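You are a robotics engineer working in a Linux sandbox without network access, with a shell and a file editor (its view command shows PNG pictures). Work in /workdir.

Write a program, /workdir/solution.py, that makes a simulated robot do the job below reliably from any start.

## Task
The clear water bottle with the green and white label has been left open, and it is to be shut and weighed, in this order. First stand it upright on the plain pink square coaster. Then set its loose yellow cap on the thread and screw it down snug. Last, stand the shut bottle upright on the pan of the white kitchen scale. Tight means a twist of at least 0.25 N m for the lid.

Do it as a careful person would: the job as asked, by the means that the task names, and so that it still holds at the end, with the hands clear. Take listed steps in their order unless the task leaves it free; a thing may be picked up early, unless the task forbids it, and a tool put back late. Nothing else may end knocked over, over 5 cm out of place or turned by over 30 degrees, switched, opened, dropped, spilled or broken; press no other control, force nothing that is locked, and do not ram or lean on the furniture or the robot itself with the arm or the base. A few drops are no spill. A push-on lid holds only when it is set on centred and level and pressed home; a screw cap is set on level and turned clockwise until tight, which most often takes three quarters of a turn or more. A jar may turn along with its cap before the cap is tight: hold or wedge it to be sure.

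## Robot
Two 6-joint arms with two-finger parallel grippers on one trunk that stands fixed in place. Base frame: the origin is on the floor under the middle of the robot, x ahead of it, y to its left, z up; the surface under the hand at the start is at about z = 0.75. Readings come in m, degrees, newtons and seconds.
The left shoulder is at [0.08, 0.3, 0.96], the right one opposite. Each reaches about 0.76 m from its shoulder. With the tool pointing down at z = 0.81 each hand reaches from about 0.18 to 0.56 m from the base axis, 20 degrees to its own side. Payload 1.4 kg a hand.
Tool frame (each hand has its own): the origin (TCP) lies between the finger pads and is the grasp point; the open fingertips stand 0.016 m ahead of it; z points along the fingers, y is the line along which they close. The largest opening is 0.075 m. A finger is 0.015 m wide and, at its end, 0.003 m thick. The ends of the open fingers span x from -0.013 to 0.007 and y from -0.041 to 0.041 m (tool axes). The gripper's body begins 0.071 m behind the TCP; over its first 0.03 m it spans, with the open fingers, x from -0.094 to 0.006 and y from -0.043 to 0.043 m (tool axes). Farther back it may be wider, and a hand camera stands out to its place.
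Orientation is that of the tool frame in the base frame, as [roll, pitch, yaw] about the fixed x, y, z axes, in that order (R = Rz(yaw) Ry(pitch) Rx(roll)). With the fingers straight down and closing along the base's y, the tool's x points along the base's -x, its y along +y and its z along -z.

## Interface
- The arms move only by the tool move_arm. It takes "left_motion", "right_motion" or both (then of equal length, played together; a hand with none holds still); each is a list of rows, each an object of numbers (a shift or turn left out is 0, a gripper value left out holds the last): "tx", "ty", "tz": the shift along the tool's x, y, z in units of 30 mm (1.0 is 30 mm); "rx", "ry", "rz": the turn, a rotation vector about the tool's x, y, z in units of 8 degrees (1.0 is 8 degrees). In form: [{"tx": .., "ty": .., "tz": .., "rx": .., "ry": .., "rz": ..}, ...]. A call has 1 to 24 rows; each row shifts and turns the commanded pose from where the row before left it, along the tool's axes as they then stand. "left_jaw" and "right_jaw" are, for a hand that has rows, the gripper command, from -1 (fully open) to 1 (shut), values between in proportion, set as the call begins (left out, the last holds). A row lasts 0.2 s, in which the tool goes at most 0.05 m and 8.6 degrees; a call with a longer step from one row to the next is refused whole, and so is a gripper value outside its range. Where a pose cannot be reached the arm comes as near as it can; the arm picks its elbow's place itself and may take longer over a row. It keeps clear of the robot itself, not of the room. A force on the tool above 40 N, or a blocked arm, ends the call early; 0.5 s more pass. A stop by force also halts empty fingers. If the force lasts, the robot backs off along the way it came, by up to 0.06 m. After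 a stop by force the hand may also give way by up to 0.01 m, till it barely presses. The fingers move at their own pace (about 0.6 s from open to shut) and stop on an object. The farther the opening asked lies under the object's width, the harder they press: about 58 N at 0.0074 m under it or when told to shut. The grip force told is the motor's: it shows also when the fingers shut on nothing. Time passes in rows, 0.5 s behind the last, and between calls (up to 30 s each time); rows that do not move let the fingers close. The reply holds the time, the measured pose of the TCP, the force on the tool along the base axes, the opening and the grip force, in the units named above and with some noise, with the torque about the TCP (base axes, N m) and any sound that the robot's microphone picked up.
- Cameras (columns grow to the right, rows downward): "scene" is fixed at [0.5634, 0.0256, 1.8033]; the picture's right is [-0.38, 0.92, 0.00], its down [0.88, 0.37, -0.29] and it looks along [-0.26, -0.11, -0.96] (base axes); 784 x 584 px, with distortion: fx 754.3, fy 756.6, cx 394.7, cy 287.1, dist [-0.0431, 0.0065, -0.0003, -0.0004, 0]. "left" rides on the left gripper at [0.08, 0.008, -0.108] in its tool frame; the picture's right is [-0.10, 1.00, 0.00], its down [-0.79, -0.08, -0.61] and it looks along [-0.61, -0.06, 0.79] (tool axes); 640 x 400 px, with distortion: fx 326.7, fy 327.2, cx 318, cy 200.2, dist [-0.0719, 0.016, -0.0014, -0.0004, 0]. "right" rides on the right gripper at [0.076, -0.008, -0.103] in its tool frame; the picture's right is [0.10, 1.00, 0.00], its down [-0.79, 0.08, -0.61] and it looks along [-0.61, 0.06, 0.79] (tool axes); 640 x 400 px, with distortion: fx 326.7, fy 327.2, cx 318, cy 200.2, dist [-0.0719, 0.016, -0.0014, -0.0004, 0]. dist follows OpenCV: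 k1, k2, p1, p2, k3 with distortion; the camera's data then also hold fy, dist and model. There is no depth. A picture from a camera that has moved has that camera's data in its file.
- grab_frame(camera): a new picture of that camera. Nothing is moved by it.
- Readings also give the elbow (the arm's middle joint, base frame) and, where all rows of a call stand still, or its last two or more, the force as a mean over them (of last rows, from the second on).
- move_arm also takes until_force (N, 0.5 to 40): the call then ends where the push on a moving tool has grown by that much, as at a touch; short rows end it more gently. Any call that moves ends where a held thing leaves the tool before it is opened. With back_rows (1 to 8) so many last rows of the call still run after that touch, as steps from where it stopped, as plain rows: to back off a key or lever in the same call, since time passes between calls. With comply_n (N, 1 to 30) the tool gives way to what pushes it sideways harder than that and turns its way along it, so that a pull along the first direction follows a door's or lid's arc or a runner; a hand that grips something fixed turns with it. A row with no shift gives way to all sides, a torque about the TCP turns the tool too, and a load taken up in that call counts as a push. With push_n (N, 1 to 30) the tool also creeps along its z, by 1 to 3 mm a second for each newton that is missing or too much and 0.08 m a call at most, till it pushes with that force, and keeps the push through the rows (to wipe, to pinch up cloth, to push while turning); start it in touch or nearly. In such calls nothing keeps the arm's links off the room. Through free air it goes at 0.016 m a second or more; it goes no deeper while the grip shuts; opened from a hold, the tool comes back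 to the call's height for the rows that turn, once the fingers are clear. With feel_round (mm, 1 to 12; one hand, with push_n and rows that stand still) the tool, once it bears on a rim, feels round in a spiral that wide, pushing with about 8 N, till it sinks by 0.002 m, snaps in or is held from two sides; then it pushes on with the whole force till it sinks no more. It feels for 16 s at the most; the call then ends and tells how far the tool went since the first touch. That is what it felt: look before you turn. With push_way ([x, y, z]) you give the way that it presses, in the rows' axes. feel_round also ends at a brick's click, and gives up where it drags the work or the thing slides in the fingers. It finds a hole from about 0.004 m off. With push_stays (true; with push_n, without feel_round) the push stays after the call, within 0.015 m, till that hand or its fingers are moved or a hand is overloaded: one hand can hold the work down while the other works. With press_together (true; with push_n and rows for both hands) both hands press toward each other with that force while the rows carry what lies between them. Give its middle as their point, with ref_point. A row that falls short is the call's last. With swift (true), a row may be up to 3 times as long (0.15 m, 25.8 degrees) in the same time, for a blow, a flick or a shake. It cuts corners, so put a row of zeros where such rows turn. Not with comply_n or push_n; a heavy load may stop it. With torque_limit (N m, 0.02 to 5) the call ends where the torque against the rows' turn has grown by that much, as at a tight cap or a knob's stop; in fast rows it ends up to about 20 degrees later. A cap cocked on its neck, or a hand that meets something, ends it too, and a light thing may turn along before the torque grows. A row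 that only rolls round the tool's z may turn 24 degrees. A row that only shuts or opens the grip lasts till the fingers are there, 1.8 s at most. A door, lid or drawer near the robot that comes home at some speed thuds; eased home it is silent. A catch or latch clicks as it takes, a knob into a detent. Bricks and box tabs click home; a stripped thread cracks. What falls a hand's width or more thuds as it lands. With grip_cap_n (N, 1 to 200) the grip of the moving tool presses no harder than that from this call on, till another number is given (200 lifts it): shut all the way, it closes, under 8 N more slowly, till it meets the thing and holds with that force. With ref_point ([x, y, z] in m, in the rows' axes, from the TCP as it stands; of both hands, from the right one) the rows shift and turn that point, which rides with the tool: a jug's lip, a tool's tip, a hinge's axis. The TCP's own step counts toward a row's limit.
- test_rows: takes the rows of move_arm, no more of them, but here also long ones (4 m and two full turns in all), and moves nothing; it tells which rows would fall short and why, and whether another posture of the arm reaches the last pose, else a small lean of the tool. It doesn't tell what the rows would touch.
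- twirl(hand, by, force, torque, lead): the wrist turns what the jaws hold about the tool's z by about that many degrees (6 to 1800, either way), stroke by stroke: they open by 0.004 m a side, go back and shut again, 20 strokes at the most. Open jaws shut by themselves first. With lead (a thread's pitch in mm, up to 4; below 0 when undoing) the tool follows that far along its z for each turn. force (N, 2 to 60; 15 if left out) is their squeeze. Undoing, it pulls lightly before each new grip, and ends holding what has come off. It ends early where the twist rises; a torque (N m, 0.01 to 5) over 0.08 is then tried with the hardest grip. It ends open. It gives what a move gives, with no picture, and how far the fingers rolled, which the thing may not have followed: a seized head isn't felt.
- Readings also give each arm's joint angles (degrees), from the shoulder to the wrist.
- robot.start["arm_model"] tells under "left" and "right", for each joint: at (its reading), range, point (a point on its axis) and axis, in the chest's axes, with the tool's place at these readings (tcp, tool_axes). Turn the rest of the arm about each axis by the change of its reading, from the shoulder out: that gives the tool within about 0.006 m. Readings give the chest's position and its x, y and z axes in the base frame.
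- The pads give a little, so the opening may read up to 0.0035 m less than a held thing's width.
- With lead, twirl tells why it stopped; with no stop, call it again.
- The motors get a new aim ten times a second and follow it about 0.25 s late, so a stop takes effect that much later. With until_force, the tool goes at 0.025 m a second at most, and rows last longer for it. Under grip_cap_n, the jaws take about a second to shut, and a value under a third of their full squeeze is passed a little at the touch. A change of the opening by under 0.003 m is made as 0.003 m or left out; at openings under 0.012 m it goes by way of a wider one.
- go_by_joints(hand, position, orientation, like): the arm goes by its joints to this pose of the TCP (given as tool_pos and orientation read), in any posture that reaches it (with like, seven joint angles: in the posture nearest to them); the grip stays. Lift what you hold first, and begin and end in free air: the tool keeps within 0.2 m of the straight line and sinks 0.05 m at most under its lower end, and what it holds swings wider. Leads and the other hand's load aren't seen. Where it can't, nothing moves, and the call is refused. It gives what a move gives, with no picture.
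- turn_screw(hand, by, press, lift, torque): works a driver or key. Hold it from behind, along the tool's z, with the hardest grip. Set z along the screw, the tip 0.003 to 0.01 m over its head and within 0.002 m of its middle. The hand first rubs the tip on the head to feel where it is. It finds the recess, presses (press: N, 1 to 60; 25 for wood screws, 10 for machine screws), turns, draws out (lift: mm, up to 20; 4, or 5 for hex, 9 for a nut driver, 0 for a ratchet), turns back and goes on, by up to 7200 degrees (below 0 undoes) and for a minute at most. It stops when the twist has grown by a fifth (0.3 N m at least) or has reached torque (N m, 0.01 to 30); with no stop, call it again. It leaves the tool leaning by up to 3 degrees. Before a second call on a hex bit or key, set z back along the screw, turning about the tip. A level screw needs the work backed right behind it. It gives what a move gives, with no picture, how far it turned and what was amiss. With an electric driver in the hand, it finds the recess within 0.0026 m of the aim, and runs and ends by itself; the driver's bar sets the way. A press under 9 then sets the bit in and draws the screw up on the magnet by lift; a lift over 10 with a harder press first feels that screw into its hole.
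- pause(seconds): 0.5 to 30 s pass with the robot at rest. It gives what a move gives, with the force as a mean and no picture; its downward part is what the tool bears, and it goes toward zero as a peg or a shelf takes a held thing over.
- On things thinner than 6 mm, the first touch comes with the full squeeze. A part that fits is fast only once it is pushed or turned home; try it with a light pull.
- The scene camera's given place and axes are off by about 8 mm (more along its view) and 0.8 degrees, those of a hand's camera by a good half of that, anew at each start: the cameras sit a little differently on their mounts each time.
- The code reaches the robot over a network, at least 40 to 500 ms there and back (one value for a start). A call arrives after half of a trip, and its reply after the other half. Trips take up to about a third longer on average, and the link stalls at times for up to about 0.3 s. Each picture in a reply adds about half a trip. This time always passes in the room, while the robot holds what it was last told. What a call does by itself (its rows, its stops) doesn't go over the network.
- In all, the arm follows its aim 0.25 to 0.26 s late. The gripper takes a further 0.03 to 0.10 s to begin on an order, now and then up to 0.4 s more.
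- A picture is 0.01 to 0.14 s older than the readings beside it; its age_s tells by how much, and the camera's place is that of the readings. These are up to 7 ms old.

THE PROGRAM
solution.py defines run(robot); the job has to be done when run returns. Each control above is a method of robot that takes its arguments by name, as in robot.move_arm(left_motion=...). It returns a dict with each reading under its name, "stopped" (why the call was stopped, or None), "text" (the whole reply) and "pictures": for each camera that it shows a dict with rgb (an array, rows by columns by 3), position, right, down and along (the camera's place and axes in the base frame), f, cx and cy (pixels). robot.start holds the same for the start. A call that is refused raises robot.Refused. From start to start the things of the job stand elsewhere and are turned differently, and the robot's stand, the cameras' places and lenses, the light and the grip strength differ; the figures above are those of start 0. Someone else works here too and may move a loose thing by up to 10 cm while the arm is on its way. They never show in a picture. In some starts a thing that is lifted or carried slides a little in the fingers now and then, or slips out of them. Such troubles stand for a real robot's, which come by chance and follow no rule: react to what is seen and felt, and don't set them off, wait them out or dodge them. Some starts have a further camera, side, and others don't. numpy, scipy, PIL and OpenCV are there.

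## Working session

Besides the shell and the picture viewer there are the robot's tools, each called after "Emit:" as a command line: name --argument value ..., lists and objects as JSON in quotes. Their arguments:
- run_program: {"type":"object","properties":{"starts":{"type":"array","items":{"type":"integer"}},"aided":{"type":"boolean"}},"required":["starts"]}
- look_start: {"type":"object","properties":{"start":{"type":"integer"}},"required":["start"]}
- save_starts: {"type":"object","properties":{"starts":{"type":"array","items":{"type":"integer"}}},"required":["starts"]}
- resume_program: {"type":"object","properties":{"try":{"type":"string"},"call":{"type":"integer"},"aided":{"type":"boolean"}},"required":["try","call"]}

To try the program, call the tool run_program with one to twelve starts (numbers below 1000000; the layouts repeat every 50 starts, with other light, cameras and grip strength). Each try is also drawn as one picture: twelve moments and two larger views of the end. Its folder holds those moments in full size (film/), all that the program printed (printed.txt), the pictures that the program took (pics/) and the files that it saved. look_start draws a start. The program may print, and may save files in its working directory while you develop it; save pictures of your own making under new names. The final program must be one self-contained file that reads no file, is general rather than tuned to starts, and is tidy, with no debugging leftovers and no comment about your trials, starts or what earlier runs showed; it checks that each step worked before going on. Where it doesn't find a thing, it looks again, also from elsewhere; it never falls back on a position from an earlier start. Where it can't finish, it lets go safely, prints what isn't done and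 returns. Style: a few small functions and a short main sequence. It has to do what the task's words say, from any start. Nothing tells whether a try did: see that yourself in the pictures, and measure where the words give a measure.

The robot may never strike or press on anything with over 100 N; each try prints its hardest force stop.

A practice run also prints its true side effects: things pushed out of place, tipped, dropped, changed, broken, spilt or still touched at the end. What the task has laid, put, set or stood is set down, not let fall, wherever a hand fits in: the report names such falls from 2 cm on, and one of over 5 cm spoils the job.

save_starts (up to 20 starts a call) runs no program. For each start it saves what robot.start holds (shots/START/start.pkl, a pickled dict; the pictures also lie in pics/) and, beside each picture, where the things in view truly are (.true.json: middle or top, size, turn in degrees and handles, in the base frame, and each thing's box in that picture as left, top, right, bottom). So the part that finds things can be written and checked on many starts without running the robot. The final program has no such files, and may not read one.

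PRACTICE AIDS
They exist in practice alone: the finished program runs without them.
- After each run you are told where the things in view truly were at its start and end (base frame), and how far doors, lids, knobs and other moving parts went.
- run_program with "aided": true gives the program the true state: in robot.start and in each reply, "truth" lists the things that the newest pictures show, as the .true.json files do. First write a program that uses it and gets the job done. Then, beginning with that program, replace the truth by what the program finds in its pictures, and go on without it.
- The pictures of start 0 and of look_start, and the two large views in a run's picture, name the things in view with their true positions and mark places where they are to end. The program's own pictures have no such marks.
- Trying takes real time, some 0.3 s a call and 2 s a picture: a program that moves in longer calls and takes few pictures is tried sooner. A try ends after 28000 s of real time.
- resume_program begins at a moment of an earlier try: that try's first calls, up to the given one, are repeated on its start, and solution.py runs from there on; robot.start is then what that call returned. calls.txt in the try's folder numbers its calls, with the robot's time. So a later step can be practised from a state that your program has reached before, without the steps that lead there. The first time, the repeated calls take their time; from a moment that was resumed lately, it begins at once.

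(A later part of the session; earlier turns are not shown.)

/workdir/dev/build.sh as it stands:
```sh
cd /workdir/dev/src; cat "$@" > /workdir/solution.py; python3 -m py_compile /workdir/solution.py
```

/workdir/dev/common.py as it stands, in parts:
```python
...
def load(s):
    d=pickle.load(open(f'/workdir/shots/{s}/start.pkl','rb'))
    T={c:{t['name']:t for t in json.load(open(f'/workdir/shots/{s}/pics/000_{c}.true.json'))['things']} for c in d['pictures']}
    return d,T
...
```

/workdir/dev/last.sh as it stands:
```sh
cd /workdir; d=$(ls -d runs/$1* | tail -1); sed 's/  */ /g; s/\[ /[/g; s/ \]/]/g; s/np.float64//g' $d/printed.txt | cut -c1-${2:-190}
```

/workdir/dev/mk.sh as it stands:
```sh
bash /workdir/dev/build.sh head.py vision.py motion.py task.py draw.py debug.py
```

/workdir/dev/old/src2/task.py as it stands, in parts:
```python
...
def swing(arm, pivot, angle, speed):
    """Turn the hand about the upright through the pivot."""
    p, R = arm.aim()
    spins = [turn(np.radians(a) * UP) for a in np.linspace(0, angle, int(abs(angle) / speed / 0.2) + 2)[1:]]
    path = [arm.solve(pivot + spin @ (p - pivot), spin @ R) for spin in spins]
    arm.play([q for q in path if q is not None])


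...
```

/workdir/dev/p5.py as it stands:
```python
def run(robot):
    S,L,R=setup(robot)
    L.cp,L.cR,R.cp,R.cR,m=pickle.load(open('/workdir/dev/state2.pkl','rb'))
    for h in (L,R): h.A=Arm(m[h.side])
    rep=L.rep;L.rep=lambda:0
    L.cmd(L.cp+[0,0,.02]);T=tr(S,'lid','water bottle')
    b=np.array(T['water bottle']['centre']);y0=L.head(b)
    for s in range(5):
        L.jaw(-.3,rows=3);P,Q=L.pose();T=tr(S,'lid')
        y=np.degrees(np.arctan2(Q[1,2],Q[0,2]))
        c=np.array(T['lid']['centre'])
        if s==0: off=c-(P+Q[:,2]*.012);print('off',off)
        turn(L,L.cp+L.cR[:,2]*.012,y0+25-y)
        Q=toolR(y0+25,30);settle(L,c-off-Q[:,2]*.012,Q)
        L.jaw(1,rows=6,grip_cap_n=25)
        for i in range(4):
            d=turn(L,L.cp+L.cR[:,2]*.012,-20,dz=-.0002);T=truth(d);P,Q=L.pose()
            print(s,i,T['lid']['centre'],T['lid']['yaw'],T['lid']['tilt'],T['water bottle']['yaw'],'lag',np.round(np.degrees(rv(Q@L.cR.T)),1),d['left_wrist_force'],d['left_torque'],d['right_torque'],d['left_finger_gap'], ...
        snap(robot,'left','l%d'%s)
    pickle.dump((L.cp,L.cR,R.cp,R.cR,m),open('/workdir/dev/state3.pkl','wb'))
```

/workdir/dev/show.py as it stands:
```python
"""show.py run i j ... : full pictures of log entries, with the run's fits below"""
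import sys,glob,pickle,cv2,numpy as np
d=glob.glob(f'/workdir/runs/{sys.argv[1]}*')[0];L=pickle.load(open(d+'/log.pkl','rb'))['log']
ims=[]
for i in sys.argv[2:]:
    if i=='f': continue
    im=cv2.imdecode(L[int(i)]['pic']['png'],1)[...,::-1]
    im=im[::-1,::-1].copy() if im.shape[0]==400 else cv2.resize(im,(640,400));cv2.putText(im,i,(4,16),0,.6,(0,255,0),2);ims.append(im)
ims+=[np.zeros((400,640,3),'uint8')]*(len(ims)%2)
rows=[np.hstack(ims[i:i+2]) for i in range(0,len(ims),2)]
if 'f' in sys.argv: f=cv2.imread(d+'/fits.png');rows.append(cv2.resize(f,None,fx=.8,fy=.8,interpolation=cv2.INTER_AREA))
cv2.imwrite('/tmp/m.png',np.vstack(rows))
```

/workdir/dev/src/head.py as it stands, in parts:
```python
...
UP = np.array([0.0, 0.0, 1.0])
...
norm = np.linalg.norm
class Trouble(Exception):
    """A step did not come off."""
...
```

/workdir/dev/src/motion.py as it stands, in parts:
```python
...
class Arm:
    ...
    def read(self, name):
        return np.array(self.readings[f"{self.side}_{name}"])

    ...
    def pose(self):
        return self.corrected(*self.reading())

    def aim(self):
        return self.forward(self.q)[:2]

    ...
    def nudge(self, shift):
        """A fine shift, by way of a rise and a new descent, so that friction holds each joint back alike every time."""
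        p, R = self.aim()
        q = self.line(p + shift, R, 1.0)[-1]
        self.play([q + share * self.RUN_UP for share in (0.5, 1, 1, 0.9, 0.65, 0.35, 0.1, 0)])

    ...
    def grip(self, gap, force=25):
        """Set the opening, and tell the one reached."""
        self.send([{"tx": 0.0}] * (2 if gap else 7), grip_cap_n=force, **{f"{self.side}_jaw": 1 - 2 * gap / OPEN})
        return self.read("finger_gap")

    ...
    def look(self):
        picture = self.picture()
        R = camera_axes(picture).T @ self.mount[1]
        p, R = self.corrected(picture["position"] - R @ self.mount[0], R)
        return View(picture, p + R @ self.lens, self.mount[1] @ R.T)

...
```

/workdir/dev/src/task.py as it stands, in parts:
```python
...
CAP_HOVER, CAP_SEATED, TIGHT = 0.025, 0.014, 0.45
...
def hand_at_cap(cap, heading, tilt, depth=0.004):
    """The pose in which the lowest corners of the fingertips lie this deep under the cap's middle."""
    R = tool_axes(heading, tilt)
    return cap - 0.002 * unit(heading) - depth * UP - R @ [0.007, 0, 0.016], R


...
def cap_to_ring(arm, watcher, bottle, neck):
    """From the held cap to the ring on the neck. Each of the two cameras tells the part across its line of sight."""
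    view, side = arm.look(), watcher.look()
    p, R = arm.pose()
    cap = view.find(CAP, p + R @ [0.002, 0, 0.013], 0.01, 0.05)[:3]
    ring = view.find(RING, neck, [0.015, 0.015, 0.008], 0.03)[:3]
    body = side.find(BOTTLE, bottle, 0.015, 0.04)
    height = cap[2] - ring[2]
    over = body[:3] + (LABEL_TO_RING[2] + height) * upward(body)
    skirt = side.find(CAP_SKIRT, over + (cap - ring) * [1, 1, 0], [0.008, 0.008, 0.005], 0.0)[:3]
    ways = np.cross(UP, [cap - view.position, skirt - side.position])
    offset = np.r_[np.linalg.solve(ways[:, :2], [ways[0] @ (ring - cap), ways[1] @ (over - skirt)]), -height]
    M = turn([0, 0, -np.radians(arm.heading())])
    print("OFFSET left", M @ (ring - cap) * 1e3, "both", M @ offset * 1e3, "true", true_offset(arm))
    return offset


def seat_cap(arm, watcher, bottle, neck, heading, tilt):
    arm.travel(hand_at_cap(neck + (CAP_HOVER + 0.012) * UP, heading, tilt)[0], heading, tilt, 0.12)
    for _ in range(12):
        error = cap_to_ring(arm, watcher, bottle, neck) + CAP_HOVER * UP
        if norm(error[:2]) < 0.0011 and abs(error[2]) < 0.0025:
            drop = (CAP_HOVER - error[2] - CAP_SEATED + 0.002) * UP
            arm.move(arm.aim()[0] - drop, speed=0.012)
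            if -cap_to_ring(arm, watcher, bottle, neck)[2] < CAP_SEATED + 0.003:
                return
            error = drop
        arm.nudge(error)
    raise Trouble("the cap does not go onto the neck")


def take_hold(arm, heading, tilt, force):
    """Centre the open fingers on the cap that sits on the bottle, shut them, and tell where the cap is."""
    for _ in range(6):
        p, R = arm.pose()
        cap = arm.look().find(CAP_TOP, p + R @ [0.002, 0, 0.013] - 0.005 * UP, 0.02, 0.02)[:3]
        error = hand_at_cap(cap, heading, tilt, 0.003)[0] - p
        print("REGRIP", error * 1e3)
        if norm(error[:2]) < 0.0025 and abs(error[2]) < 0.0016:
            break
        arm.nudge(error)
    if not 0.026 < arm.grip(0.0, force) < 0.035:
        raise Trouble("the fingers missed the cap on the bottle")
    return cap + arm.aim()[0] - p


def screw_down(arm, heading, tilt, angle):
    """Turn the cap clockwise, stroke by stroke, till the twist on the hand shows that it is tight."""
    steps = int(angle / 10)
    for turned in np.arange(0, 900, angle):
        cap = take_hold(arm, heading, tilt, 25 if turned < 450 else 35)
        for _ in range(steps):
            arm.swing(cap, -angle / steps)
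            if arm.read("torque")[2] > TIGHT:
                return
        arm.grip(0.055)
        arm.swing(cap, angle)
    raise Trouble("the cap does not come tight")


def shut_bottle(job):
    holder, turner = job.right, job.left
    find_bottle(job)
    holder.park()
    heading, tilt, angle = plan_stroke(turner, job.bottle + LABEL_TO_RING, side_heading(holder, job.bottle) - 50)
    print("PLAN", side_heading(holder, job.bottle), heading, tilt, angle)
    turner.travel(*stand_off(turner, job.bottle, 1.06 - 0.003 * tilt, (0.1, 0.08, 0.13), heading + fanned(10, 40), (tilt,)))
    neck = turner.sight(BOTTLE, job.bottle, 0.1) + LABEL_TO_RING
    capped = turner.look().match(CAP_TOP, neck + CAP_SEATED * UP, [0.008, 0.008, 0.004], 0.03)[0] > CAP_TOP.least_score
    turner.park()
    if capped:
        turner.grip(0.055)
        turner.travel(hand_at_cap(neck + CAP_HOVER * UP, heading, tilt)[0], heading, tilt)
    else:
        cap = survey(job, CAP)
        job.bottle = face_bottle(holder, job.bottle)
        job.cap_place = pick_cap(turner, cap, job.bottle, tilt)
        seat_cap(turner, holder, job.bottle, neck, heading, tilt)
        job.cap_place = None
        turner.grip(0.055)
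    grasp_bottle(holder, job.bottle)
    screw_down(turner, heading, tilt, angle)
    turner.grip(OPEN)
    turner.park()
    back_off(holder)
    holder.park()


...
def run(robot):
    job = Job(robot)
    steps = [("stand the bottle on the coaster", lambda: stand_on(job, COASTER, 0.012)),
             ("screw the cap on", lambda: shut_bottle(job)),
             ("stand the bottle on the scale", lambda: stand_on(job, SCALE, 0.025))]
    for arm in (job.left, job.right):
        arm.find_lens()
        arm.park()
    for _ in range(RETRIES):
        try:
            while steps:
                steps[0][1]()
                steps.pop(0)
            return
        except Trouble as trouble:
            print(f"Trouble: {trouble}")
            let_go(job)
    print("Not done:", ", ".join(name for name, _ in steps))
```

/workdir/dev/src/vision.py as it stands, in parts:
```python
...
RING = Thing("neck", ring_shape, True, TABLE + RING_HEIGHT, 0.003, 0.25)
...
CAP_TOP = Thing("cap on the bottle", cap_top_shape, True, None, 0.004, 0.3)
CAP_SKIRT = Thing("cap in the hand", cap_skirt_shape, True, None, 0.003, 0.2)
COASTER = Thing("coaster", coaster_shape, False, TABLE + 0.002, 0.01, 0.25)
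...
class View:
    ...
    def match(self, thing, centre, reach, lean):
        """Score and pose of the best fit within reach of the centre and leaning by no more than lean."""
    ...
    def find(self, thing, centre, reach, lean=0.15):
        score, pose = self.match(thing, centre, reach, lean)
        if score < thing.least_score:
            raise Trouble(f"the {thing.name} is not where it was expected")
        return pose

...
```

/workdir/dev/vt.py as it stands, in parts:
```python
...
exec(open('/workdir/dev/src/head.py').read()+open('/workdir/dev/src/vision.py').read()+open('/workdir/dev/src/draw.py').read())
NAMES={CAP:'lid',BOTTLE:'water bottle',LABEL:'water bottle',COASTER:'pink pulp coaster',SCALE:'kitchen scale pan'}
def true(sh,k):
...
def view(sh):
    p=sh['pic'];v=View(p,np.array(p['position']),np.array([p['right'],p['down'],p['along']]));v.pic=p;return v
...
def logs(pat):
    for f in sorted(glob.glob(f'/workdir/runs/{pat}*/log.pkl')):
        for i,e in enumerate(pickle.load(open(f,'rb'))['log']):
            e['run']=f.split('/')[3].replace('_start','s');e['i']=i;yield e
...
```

View /workdir/runs/020_start0/film.png

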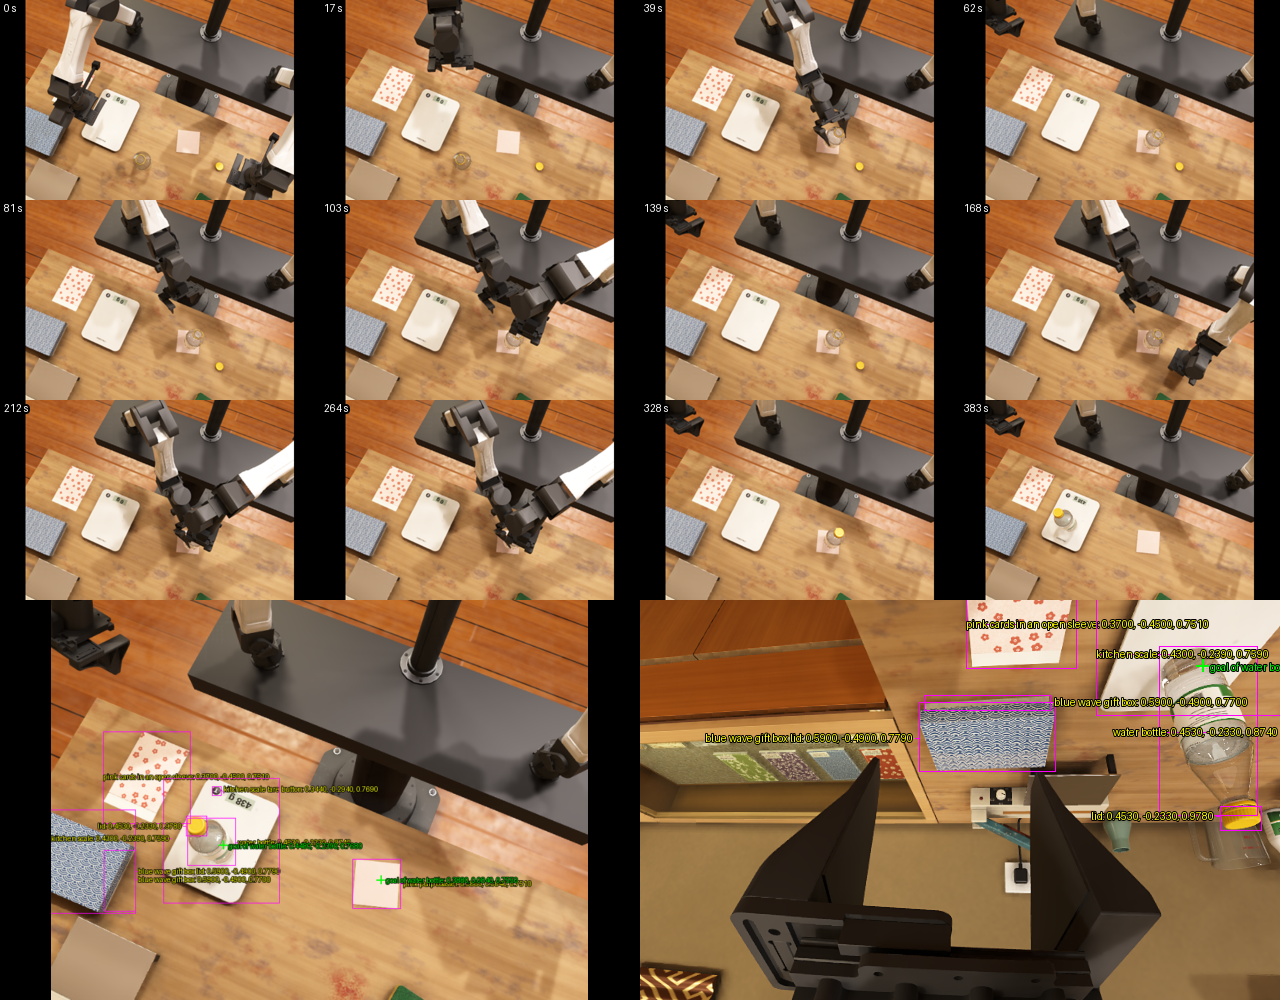

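```bash
cd /workdir; python3 dev/show.py 020 28 48 55 56 f
```

```text
(no output)
```

View /tmp/m.png

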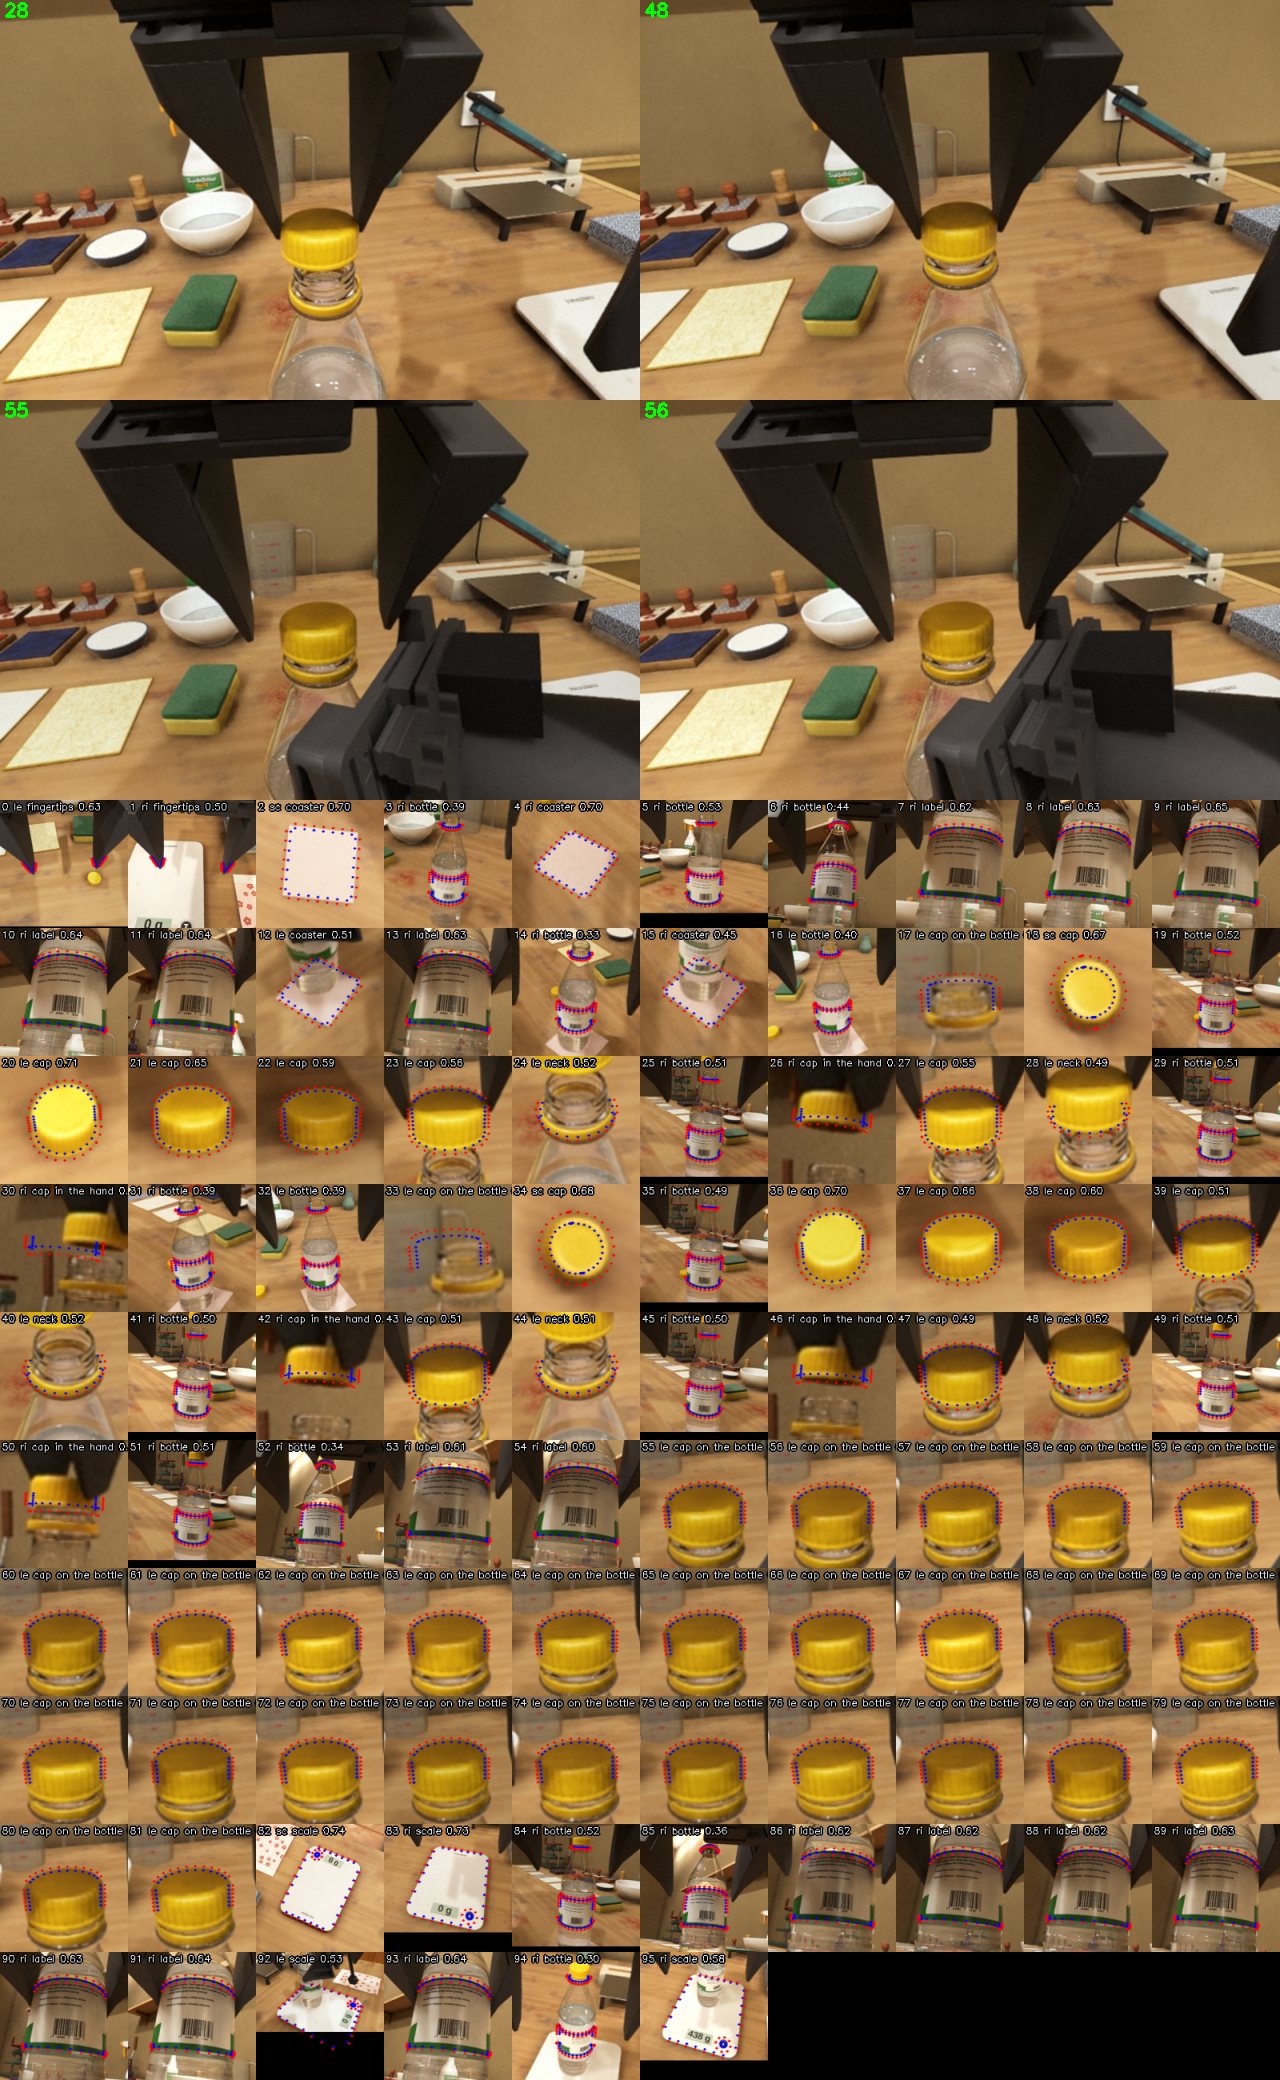

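```bash
cd /workdir; python3 - <<'E'
import re
p='dev/src/task.py';s=open(p).read()
s=s.replace("ring = view.find(RING, neck, [0.015, 0.015, 0.008], 0.03)[:3]","ring = view.find(RING, neck, [0.0035, 0.0035, 0.0025], 0.03)[:3]")
s=s.replace("""heading, tilt, 0.12)
    for _ in range(12):""","""heading, tilt, 0.12)
    neck = arm.look().find(RING, neck, [0.015, 0.015, 0.008], 0.03)[:3]
    for _ in range(12):""")
old=s[s.index("def take_hold"):s.index("def screw_down")]
new='''def take_hold(arm, cap, heading, tilt, force):
    """Centre the open fingers on the cap that sits on the bottle, shut them, and tell where the cap is."""
    for _ in range(6):
        seen = arm.look().find(CAP_TOP, cap, 0.02, 0.02)[:3]
        cap = seen if norm(seen - cap) > 0.005 else (seen + cap) / 2
        error = hand_at_cap(cap, heading, tilt, 0.003)[0] - arm.pose()[0]
        print("REGRIP", error * 1e3)
        if norm(error[:2]) < 0.0025 and abs(error[2]) < 0.0016:
            break
        arm.nudge(error)
    if not 0.026 < arm.grip(0.0, force) < 0.035:
        raise Trouble("the fingers missed the cap on the bottle")
    return cap


'''
s=s.replace(old,new)
s=s.replace("def screw_down(arm, heading, tilt, angle):","def screw_down(arm, cap, heading, tilt, angle):")
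s=s.replace("""        cap = take_hold(arm, heading, tilt, 25 if turned < 450 else 35)
        for _ in range(steps):
            arm.swing(cap, -angle / steps)""","""        cap = take_hold(arm, cap, heading, tilt, 25 if turned < 450 else 35)
        pivot = cap + arm.aim()[0] - arm.pose()[0]
        for _ in range(steps):
            arm.swing(pivot, -angle / steps)""").replace("arm.swing(cap, angle)","arm.swing(pivot, angle)")
s=s.replace("screw_down(turner, heading, tilt, angle)","screw_down(turner, neck + CAP_SEATED * UP, heading, tilt, angle)")
open(p,'w').write(s)
E
cat > dev/rep.py <<'E'
"""rep.py prefix... : short report of runs"""
import sys,glob,re,pickle,numpy as np
np.set_printoptions(precision=1,suppress=True,linewidth=200)
for pre in sys.argv[1:]:
  for d in sorted(glob.glob(f'/workdir/runs/{pre}*')):
    t=open(d+'/printed.txt').read();t=re.sub(r' +',' ',t).replace('[ ','[').replace(' ]',']').replace('np.float64','')
    L=t.split('\n');print('==',d.split('/')[-1])
    n=0;last=''
    for l in L:
        m=re.match(r' ?(\d+) (le|ri|sc|si) ',l)
        if m: n=m.group(1);last=l
        if l.startswith(('Trouble','Not done','Traceback','  File','TEXT')) or 'Error' in l: print(f'  @{n}',l[:170]);
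        elif l.startswith(('MISS','PLAN','SLIDE','NOTE')): print(f'  @{n}',re.sub(r'(\.\d)\d+',r'\1',l)[:120])
    off=[l for l in L if l.startswith('OFFSET')];print('  offsets',len(off),[l[l.index('both')+5:].replace('true (array(','T').replace(', ',' ') for l in off[-2:]],'regrips',sum(l.startswith('REGRIP') for l in L))
    try: D=pickle.load(open(d+'/log.pkl','rb'))
    except Exception as e: print('no log');continue
    M=D['moves'];sw=[m for m in M if m['fn'][-2]=='swing' and m['rd']['left_finger_gap']<.04]
    print('  tz',' '.join('%d'%round(m['rd']['left_torque'][2]*100) for m in sw))
    print('  max tilt',max([m['T'].get('water bottle',{}).get('tilt') or 0 for m in M]),'lid',max([m['T'].get('lid',{}).get('tilt') or 0 for m in M]),'time',M[-1]['rd']['time_s'])
    lo={}
    for e in D['log']:
        k=e['fn'][:6]+':'+e['thing'].replace('cap on the bottle','top').replace('cap in the hand','skirt')[:5];lo[k]=min(lo.get(k,9),e['score'])
    print('  low',' '.join(f'{k}={v*100:.0f}' for k,v in lo.items() if v<.42))
E
bash dev/mk.sh
```

```text
(no output)
```

Emit:
run_program --starts '[13,22,27,32,4,2]' --aided true

```text
start 13: the program ran to its end; ended at 311 s after 233 calls; force stops 0; side effects: none; picture: runs/021_start13/film.png
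truly, at the start (base frame, m): water bottle middle [0.464, -0.01, 0.856], turned -56.0 degrees; pink pulp coaster middle [0.342, -0.055, 0.751], turned 149.0 degrees; kitchen scale pan top [0.4, -0.3, 0.768], turned -90.0 degrees; kitchen scale middle [0.382, -0.3, 0.759], turned -90.0 degrees; kitchen scale tare button middle [0.296, -0.355, 0.769], slid to -0.0 (shut 0.0, open 0.002); lid middle [0.382, 0.17, 0.756], turned -90.0 degrees; rough cream art board middle [0.605, 0.26, 0.751], turned -88.0 degrees; middle bench drawer middle [0.478, 0.251, 0.63], slid to 0.0 (shut 0.0, open 0.36); blank art board middle [0.61, 0.41, 0.751], turned -92.0 degrees; right bench drawer middle [0.478, -0.364, 0.63], slid to 0.0 (shut 0.0, open 0.36); pink cards in an open sleeve middle [0.37, -0.55, 0.751], turned -90.0 degrees; sponge middle [0.6, 0.115, 0.766]; blue wave gift box lid middle [0.59, -0.59, 0.779], turned -88.0 degrees; blank art board middle [0.61, 0.56, 0.751], turned -87.0 degrees; blue wave gift box middle [0.59, -0.59, 0.77], turned -88.0 degrees; dish of rice paste middle [0.78, 0.29, 0.761], turned -90.0 degrees
truly, at the end (base frame, m): water bottle middle [0.331, -0.049, 0.858], turned -58.0 degrees; pink pulp coaster middle [0.343, -0.055, 0.751], turned 149.0 degrees; kitchen scale pan top [0.4, -0.3, 0.768], turned -90.0 degrees; pink cards in an open sleeve middle [0.37, -0.55, 0.751], turned -90.0 degrees; kitchen scale tare button middle [0.296, -0.355, 0.769], slid to -0.0 (shut 0.0, open 0.002); kitchen scale middle [0.382, -0.3, 0.759], turned -90.0 degrees; blue wave gift box lid middle [0.59, -0.59, 0.779], turned -88.0 degrees; blue wave gift box middle [0.59, -0.59, 0.77], turned -88.0 degrees
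truly, parts that move: kitchen scale tare button slides from 0 (shut) to 2 (open) mm: -0 at the start, -0 to -0 on the way, -0 at the end; middle bench drawer slides from 0 (shut) to 360 (open) mm: 0 at the start, 0 to 0 on the way, 0 at the end; right bench drawer slides from 0 (shut) to 360 (open) mm: 0 at the start, 0 to 0 on the way, 0 at the end
 [12. -6.]
Trouble: the bottle is not in the middle of the coaster
     l t304 lag [ 1.2  1.  -0.2] [-0.2  0.1 -0.1] gap 74.9 tz 0.02 [('wat', 0.858, 0, -58.0), ('lid', 0.756, 0, -90.0)]
     r t307 lag [-1.1 -2.3 -0.4] [-0.1  0.   0.1] gap 74.5 tz 0.06 [('wat', 0.858, 0, -58.0), ('lid', 0.756, 0, -90.0)]
Not done: stand the bottle on the coaster, screw the cap on, stand the bottle on the scale
                                                                                                                                                                                                                                                                                                                                                                                                                                                                                                                                                                                                                                                                                                                                                                                                                                                                                                                                                                                                                                                                                                                                                                                                                                                                                                                                                                                                                                                                                                                                                                                                                                                                                                                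                                                                                                                                                                                                                                                                                                                                                                                                                                                                    .

start 22: the program ran to its end; ended at 114 s after 86 calls; force stops 0; side effects: bottle is still touched; picture: runs/021_start22/film.png
truly, at the start (base frame, m): water bottle middle [0.579, 0.092, 0.856], turned -179.0 degrees; pink pulp coaster middle [0.41, 0.302, 0.751], turned 74.0 degrees; kitchen scale pan top [0.548, -0.132, 0.768], turned -90.0 degrees; kitchen scale tare button middle [0.444, -0.187, 0.769], slid to -0.0 (shut 0.0, open 0.002); lid middle [0.53, 0.338, 0.756], turned -90.0 degrees; pink cards in an open sleeve middle [0.47, -0.5, 0.751], turned -90.0 degrees; kitchen scale middle [0.53, -0.132, 0.759], turned -90.0 degrees; right bench drawer middle [0.578, -0.314, 0.63], slid to 0.0 (shut 0.0, open 0.36); middle bench drawer middle [0.578, 0.301, 0.63], slid to 0.0 (shut 0.0, open 0.36); rough cream art board middle [0.705, 0.31, 0.751], turned -88.0 degrees; sponge middle [0.7, 0.165, 0.766]; blank art board middle [0.71, 0.46, 0.751], turned -92.0 degrees; blue wave gift box lid middle [0.69, -0.54, 0.779], turned -88.0 degrees; blue wave gift box middle [0.69, -0.54, 0.77], turned -88.0 degrees
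truly, at the end (base frame, m): water bottle middle [0.405, 0.303, 0.885], turned -155.0 degrees; pink pulp coaster middle [0.41, 0.302, 0.751], turned 74.0 degrees; kitchen scale pan top [0.548, -0.132, 0.768], turned -90.0 degrees; lid middle [0.53, 0.338, 0.756], turned -90.0 degrees; middle bench drawer middle [0.578, 0.301, 0.63], slid to 0.0 (shut 0.0, open 0.36); rough cream art board middle [0.705, 0.31, 0.751], turned -88.0 degrees; sponge middle [0.7, 0.165, 0.766]; blank art board middle [0.71, 0.46, 0.751], turned -92.0 degrees
truly, parts that move: kitchen scale tare button slides from 0 (shut) to 2 (open) mm: -0 at the start, -0 to -0 on the way, -0 at the end; right bench drawer slides from 0 (shut) to 360 (open) mm: 0 at the start, 0 to 0 on the way, 0 at the end; middle bench drawer slides from 0 (shut) to 360 (open) mm: 0 at the start, 0 to 0 on the way, 0 at the end
/_linalg.py", line 1862, in svd
    u, s, vh = gufunc(a, signature=signature)
               ~~~~~~^^^^^^^^^^^^^^^^^^^^^^^^
    raise LinAlgError("SVD did not converge")
numpy.linalg.LinAlgError: SVD did not converge

                                                                                                                                                                                                                                                                                                                                                                                                                                                                                                                                                                                                                                                                                                                                                                                                                                                                                                                                                                                                                                                                                                                                                                                                                                                                                                                               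                                                                                                                                                                                                                                                                                                                                                                                                                                                                                                                                                                                                                                                                                                                                                                                                                                                     .

start 27: the program ran to its end; ended at 174 s after 126 calls; force stops 0; side effects: bottle is still touched; picture: runs/021_start27/film.png
truly, at the start (base frame, m): water bottle middle [0.695, 0.004, 0.856], turned 146.0 degrees; pink pulp coaster middle [0.379, 0.275, 0.751], turned -112.0 degrees; kitchen scale pan top [0.498, -0.109, 0.768], turned -90.0 degrees; lid middle [0.48, 0.361, 0.756], turned -90.0 degrees; kitchen scale tare button middle [0.394, -0.164, 0.769], slid to -0.0 (shut 0.0, open 0.002); pink cards in an open sleeve middle [0.42, -0.5, 0.751], turned -90.0 degrees; kitchen scale middle [0.48, -0.109, 0.759], turned -90.0 degrees; rough cream art board middle [0.655, 0.31, 0.751], turned -88.0 degrees; sponge middle [0.65, 0.165, 0.766]; blank art board middle [0.66, 0.46, 0.751], turned -92.0 degrees; blue wave gift box lid middle [0.64, -0.54, 0.779], turned -88.0 degrees; blue wave gift box middle [0.64, -0.54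, 0.77], turned -88.0 degrees; blank art board middle [0.66, 0.61, 0.751], turned -87.0 degrees
truly, at the end (base frame, m): water bottle middle [0.329, 0.343, 0.88], turned -173.0 degrees; pink pulp coaster middle [0.379, 0.275, 0.751], turned -112.0 degrees; kitchen scale pan top [0.498, -0.109, 0.768], turned -90.0 degrees; lid middle [0.48, 0.361, 0.756], turned -90.0 degrees; middle bench drawer middle [0.528, 0.301, 0.63], slid to 0.0 (shut 0.0, open 0.36); rough cream art board middle [0.655, 0.31, 0.751], turned -88.0 degrees; blank art board middle [0.66, 0.46, 0.751], turned -92.0 degrees; sponge middle [0.65, 0.165, 0.766]; blank art board middle [0.66, 0.61, 0.751], turned -87.0 degrees
truly, parts that move: kitchen scale tare button slides from 0 (shut) to 2 (open) mm: -0 at the start, -0 to -0 on the way, -0 at the end; middle bench drawer slides from 0 (shut) to 360 (open) mm: 0 at the start, 0 to 0 on the way, 0 at the end
/_linalg.py", line 1862, in svd
    u, s, vh = gufunc(a, signature=signature)
               ~~~~~~^^^^^^^^^^^^^^^^^^^^^^^^
    raise LinAlgError("SVD did not converge")
numpy.linalg.LinAlgError: SVD did not converge

                                                                                                                                                                                                                                                                                                                                                                                                                                                                                                                                                                                                                                                                                                                                                                                                                                                                                                                                                                                                                                                                                                                                                                                                                                                                     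                                                                                                                                                                                                                                                                                                                                                                                                                                                                                                                                                                                                                                                                                                                                                                                                                                                                                                               .

start 32: the program ran to its end; ended at 221 s after 119 calls; force stops 0; side effects: none; picture: runs/021_start32/film.png
truly, at the start (base frame, m): water bottle middle [0.607, -0.215, 0.856], turned 168.0 degrees; pink pulp coaster middle [0.471, -0.142, 0.751], turned -130.0 degrees; kitchen scale pan top [0.548, -0.371, 0.768], turned -90.0 degrees; kitchen scale tare button middle [0.444, -0.426, 0.769], slid to -0.0 (shut 0.0, open 0.002); kitchen scale middle [0.53, -0.371, 0.759], turned -90.0 degrees; lid middle [0.53, 0.099, 0.756], turned -90.0 degrees; pink cards in an open sleeve middle [0.47, -0.55, 0.751], turned -90.0 degrees; middle bench drawer middle [0.578, 0.251, 0.63], slid to 0.0 (shut 0.0, open 0.36); right bench drawer middle [0.578, -0.364, 0.63], slid to 0.0 (shut 0.0, open 0.36); rough cream art board middle [0.705, 0.26, 0.751], turned -88.0 degrees;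 blank art board middle [0.71, 0.41, 0.751], turned -92.0 degrees; sponge middle [0.7, 0.115, 0.766]; blue wave gift box lid middle [0.69, -0.59, 0.779], turned -88.0 degrees; blue wave gift box middle [0.69, -0.59, 0.77], turned -88.0 degrees; blank art board middle [0.71, 0.56, 0.751], turned -87.0 degrees
truly, at the end (base frame, m): water bottle middle [0.481, -0.139, 0.858], turned -167.0 degrees; pink pulp coaster middle [0.471, -0.142, 0.751], turned -130.0 degrees; kitchen scale pan top [0.548, -0.371, 0.768], turned -90.0 degrees; kitchen scale tare button middle [0.444, -0.426, 0.769], slid to -0.0 (shut 0.0, open 0.002); pink cards in an open sleeve middle [0.47, -0.55, 0.751], turned -90.0 degrees; kitchen scale middle [0.53, -0.371, 0.759], turned -90.0 degrees
truly, parts that move: kitchen scale tare button slides from 0 (shut) to 2 (open) mm: -0 at the start, -0 to -0 on the way, -0 at the end; middle bench drawer slides from 0 (shut) to 360 (open) mm: 0 at the start, 0 to 0 on the way, 0 at the end; right bench drawer slides from 0 (shut) to 360 (open) mm: 0 at the start, 0 to 0 on the way, 0 at the end; sealer arm turns from -28 (shut) to 0 (open) degrees: -28 at the start, -28 to -28 on the way, -28 at the end
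7 -4.5] lean[ 2.9 -2.9] err[ 1.7 -8.  -1.3] tilt 2
Trouble: the cap is not where it was expected
     l t206 lag [-1.9 -4.   2.1] [-0.1 -0.5 -0.3] gap 74.7 tz 0.05 [('wat', 0.858, 0, -167.0), ('lid', 0.756, 0, -94.0)]
     r t215 lag [-3.9 -2.   0.3] [ 0.  -0.  -0.4] gap 74.4 tz -0.03 [('wat', 0.858, 0, -167.0), ('lid', 0.756, 0, -94.0)]
Not done: screw the cap on, stand the bottle on the scale
                                                                                                                                                                                                                                                                                                                                                                                                                                                                                                                                                                                                                                                                                                                                                                                                                                                                                                                                                                                                                                                                                                                                                                                                                                                                                                                                                                                                                                                                                                                                                                                                                                                                                                                                                                                                                                                                                                                                                                                                                                                                                  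                                                                                                  .

start 4: the program ran to its end; ended at 174 s after 106 calls; force stops 0; side effects: none; picture: runs/021_start4/film.png
truly, at the start (base frame, m): water bottle middle [0.568, -0.056, 0.856], turned 12.0 degrees; pink pulp coaster middle [0.571, 0.052, 0.751], turned -170.0 degrees; kitchen scale pan top [0.498, -0.265, 0.768], turned -90.0 degrees; kitchen scale tare button middle [0.394, -0.32, 0.769], slid to -0.0 (shut 0.0, open 0.002); kitchen scale middle [0.48, -0.265, 0.759], turned -90.0 degrees; lid middle [0.48, 0.205, 0.756], turned -90.0 degrees; pink cards in an open sleeve middle [0.42, -0.45, 0.751], turned -90.0 degrees; sponge middle [0.65, 0.215, 0.766]; rough cream art board middle [0.655, 0.36, 0.751], turned -88.0 degrees; blue wave gift box lid middle [0.64, -0.49, 0.779], turned -88.0 degrees; blue wave gift box middle [0.64, -0.49, 0.77], turned -88.0 degrees; blank art board middle [0.66, 0.51, 0.751], turned -92.0 degrees
truly, at the end (base frame, m): water bottle middle [0.565, 0.055, 0.858], turned 19.0 degrees; pink pulp coaster middle [0.571, 0.052, 0.751], turned -170.0 degrees; kitchen scale pan top [0.498, -0.265, 0.768], turned -90.0 degrees; pink cards in an open sleeve middle [0.42, -0.45, 0.751], turned -90.0 degrees; kitchen scale tare button middle [0.394, -0.32, 0.769], slid to -0.0 (shut 0.0, open 0.002); kitchen scale middle [0.48, -0.265, 0.759], turned -90.0 degrees
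truly, parts that move: kitchen scale tare button slides from 0 (shut) to 2 (open) mm: -0 at the start, -0 to -0 on the way, -0 at the end
1 d[ 4.7 -1.9 -1.1] lean[0.3 2.8] err[ 3.3 -0.5 -2.5] tilt 0
Trouble: the cap is not where it was expected
     l t159 lag [-2.6  0.6 -1.5] [0.  0.3 0. ] gap 75.0 tz 0.02 [('wat', 0.858, 0, 19.0), ('lid', 0.756, 0, -90.0)]
     r t167 lag [-0.1  1.3 -1.1] [0.  0.4 0.5] gap 75.0 tz -0.03 [('wat', 0.858, 0, 19.0), ('lid', 0.756, 0, -90.0)]
Not done: screw the cap on, stand the bottle on the scale
                                                                                                                                                                                                                                                                                                                                                                                                                                                                                                                                                                                                                                                                                                                                                                                                                                                                                                                                                                                                                                                                                                                                                                                                                                                                                                                                                                                                                                                                                                                                                                                                                                                                                                                                                                                                                                                                                                                                       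                                                                                                                                                                                                                                             .

start 2: the program ran to its end; ended at 159 s after 93 calls; force stops 0; side effects: bottle is still touched; picture: runs/021_start2/film.png
truly, at the start (base frame, m): water bottle middle [0.651, -0.064, 0.856], turned 46.0 degrees; pink pulp coaster middle [0.439, 0.159, 0.751], turned -25.0 degrees; kitchen scale pan top [0.548, -0.304, 0.768], turned -90.0 degrees; kitchen scale tare button middle [0.444, -0.359, 0.769], slid to -0.0 (shut 0.0, open 0.002); kitchen scale middle [0.53, -0.304, 0.759], turned -90.0 degrees; lid middle [0.53, 0.166, 0.756], turned -90.0 degrees; pink cards in an open sleeve middle [0.47, -0.5, 0.751], turned -90.0 degrees; right bench drawer middle [0.578, -0.314, 0.63], slid to 0.0 (shut 0.0, open 0.36); middle bench drawer middle [0.578, 0.301, 0.63], slid to 0.0 (shut 0.0, open 0.36); rough cream art board middle [0.705, 0.31, 0.751], turned -88.0 degrees; sponge middle [0.7, 0.165, 0.766]; blank art board middle [0.71, 0.46, 0.751], turned -92.0 degrees; blue wave gift box lid middle [0.69, -0.54, 0.779], turned -88.0 degrees; blue wave gift box middle [0.69, -0.54, 0.77], turned -88.0 degrees
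truly, at the end (base frame, m): water bottle middle [0.451, 0.23, 0.885], turned 75.0 degrees; pink pulp coaster middle [0.439, 0.159, 0.751], turned -25.0 degrees; kitchen scale pan top [0.548, -0.304, 0.768], turned -90.0 degrees; lid middle [0.53, 0.166, 0.756], turned -90.0 degrees; sponge middle [0.7, 0.165, 0.766]; middle bench drawer middle [0.578, 0.301, 0.63], slid to 0.0 (shut 0.0, open 0.36); rough cream art board middle [0.705, 0.31, 0.751], turned -88.0 degrees; blank art board middle [0.71, 0.46, 0.751], turned -92.0 degrees; rinsing bowl middle [0.88, 0.18, 0.784], turned -90.0 degrees
truly, parts that move: kitchen scale tare button slides from 0 (shut) to 2 (open) mm: -0 at the start, -0 to -0 on the way, -0 at the end; right bench drawer slides from 0 (shut) to 360 (open) mm: 0 at the start, 0 to 0 on the way, 0 at the end; middle bench drawer slides from 0 (shut) to 360 (open) mm: 0 at the start, 0 to 0 on the way, 0 at the end
/_linalg.py", line 1862, in svd
    u, s, vh = gufunc(a, signature=signature)
               ~~~~~~^^^^^^^^^^^^^^^^^^^^^^^^
    raise LinAlgError("SVD did not converge")
numpy.linalg.LinAlgError: SVD did not converge

                                                                                                                                                                                                                                                                                                                                                                                                                                                                                                                                                                                                                                                                                                                                                                                                                                                                                                                                                                                                                                                                                                                                                                                                                                                                 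                                                                                                                                                                                                                                                                                                                                                                                                                                                                                                                                                                                                                                                                                                                                                                                                                                                                                                                   .
```

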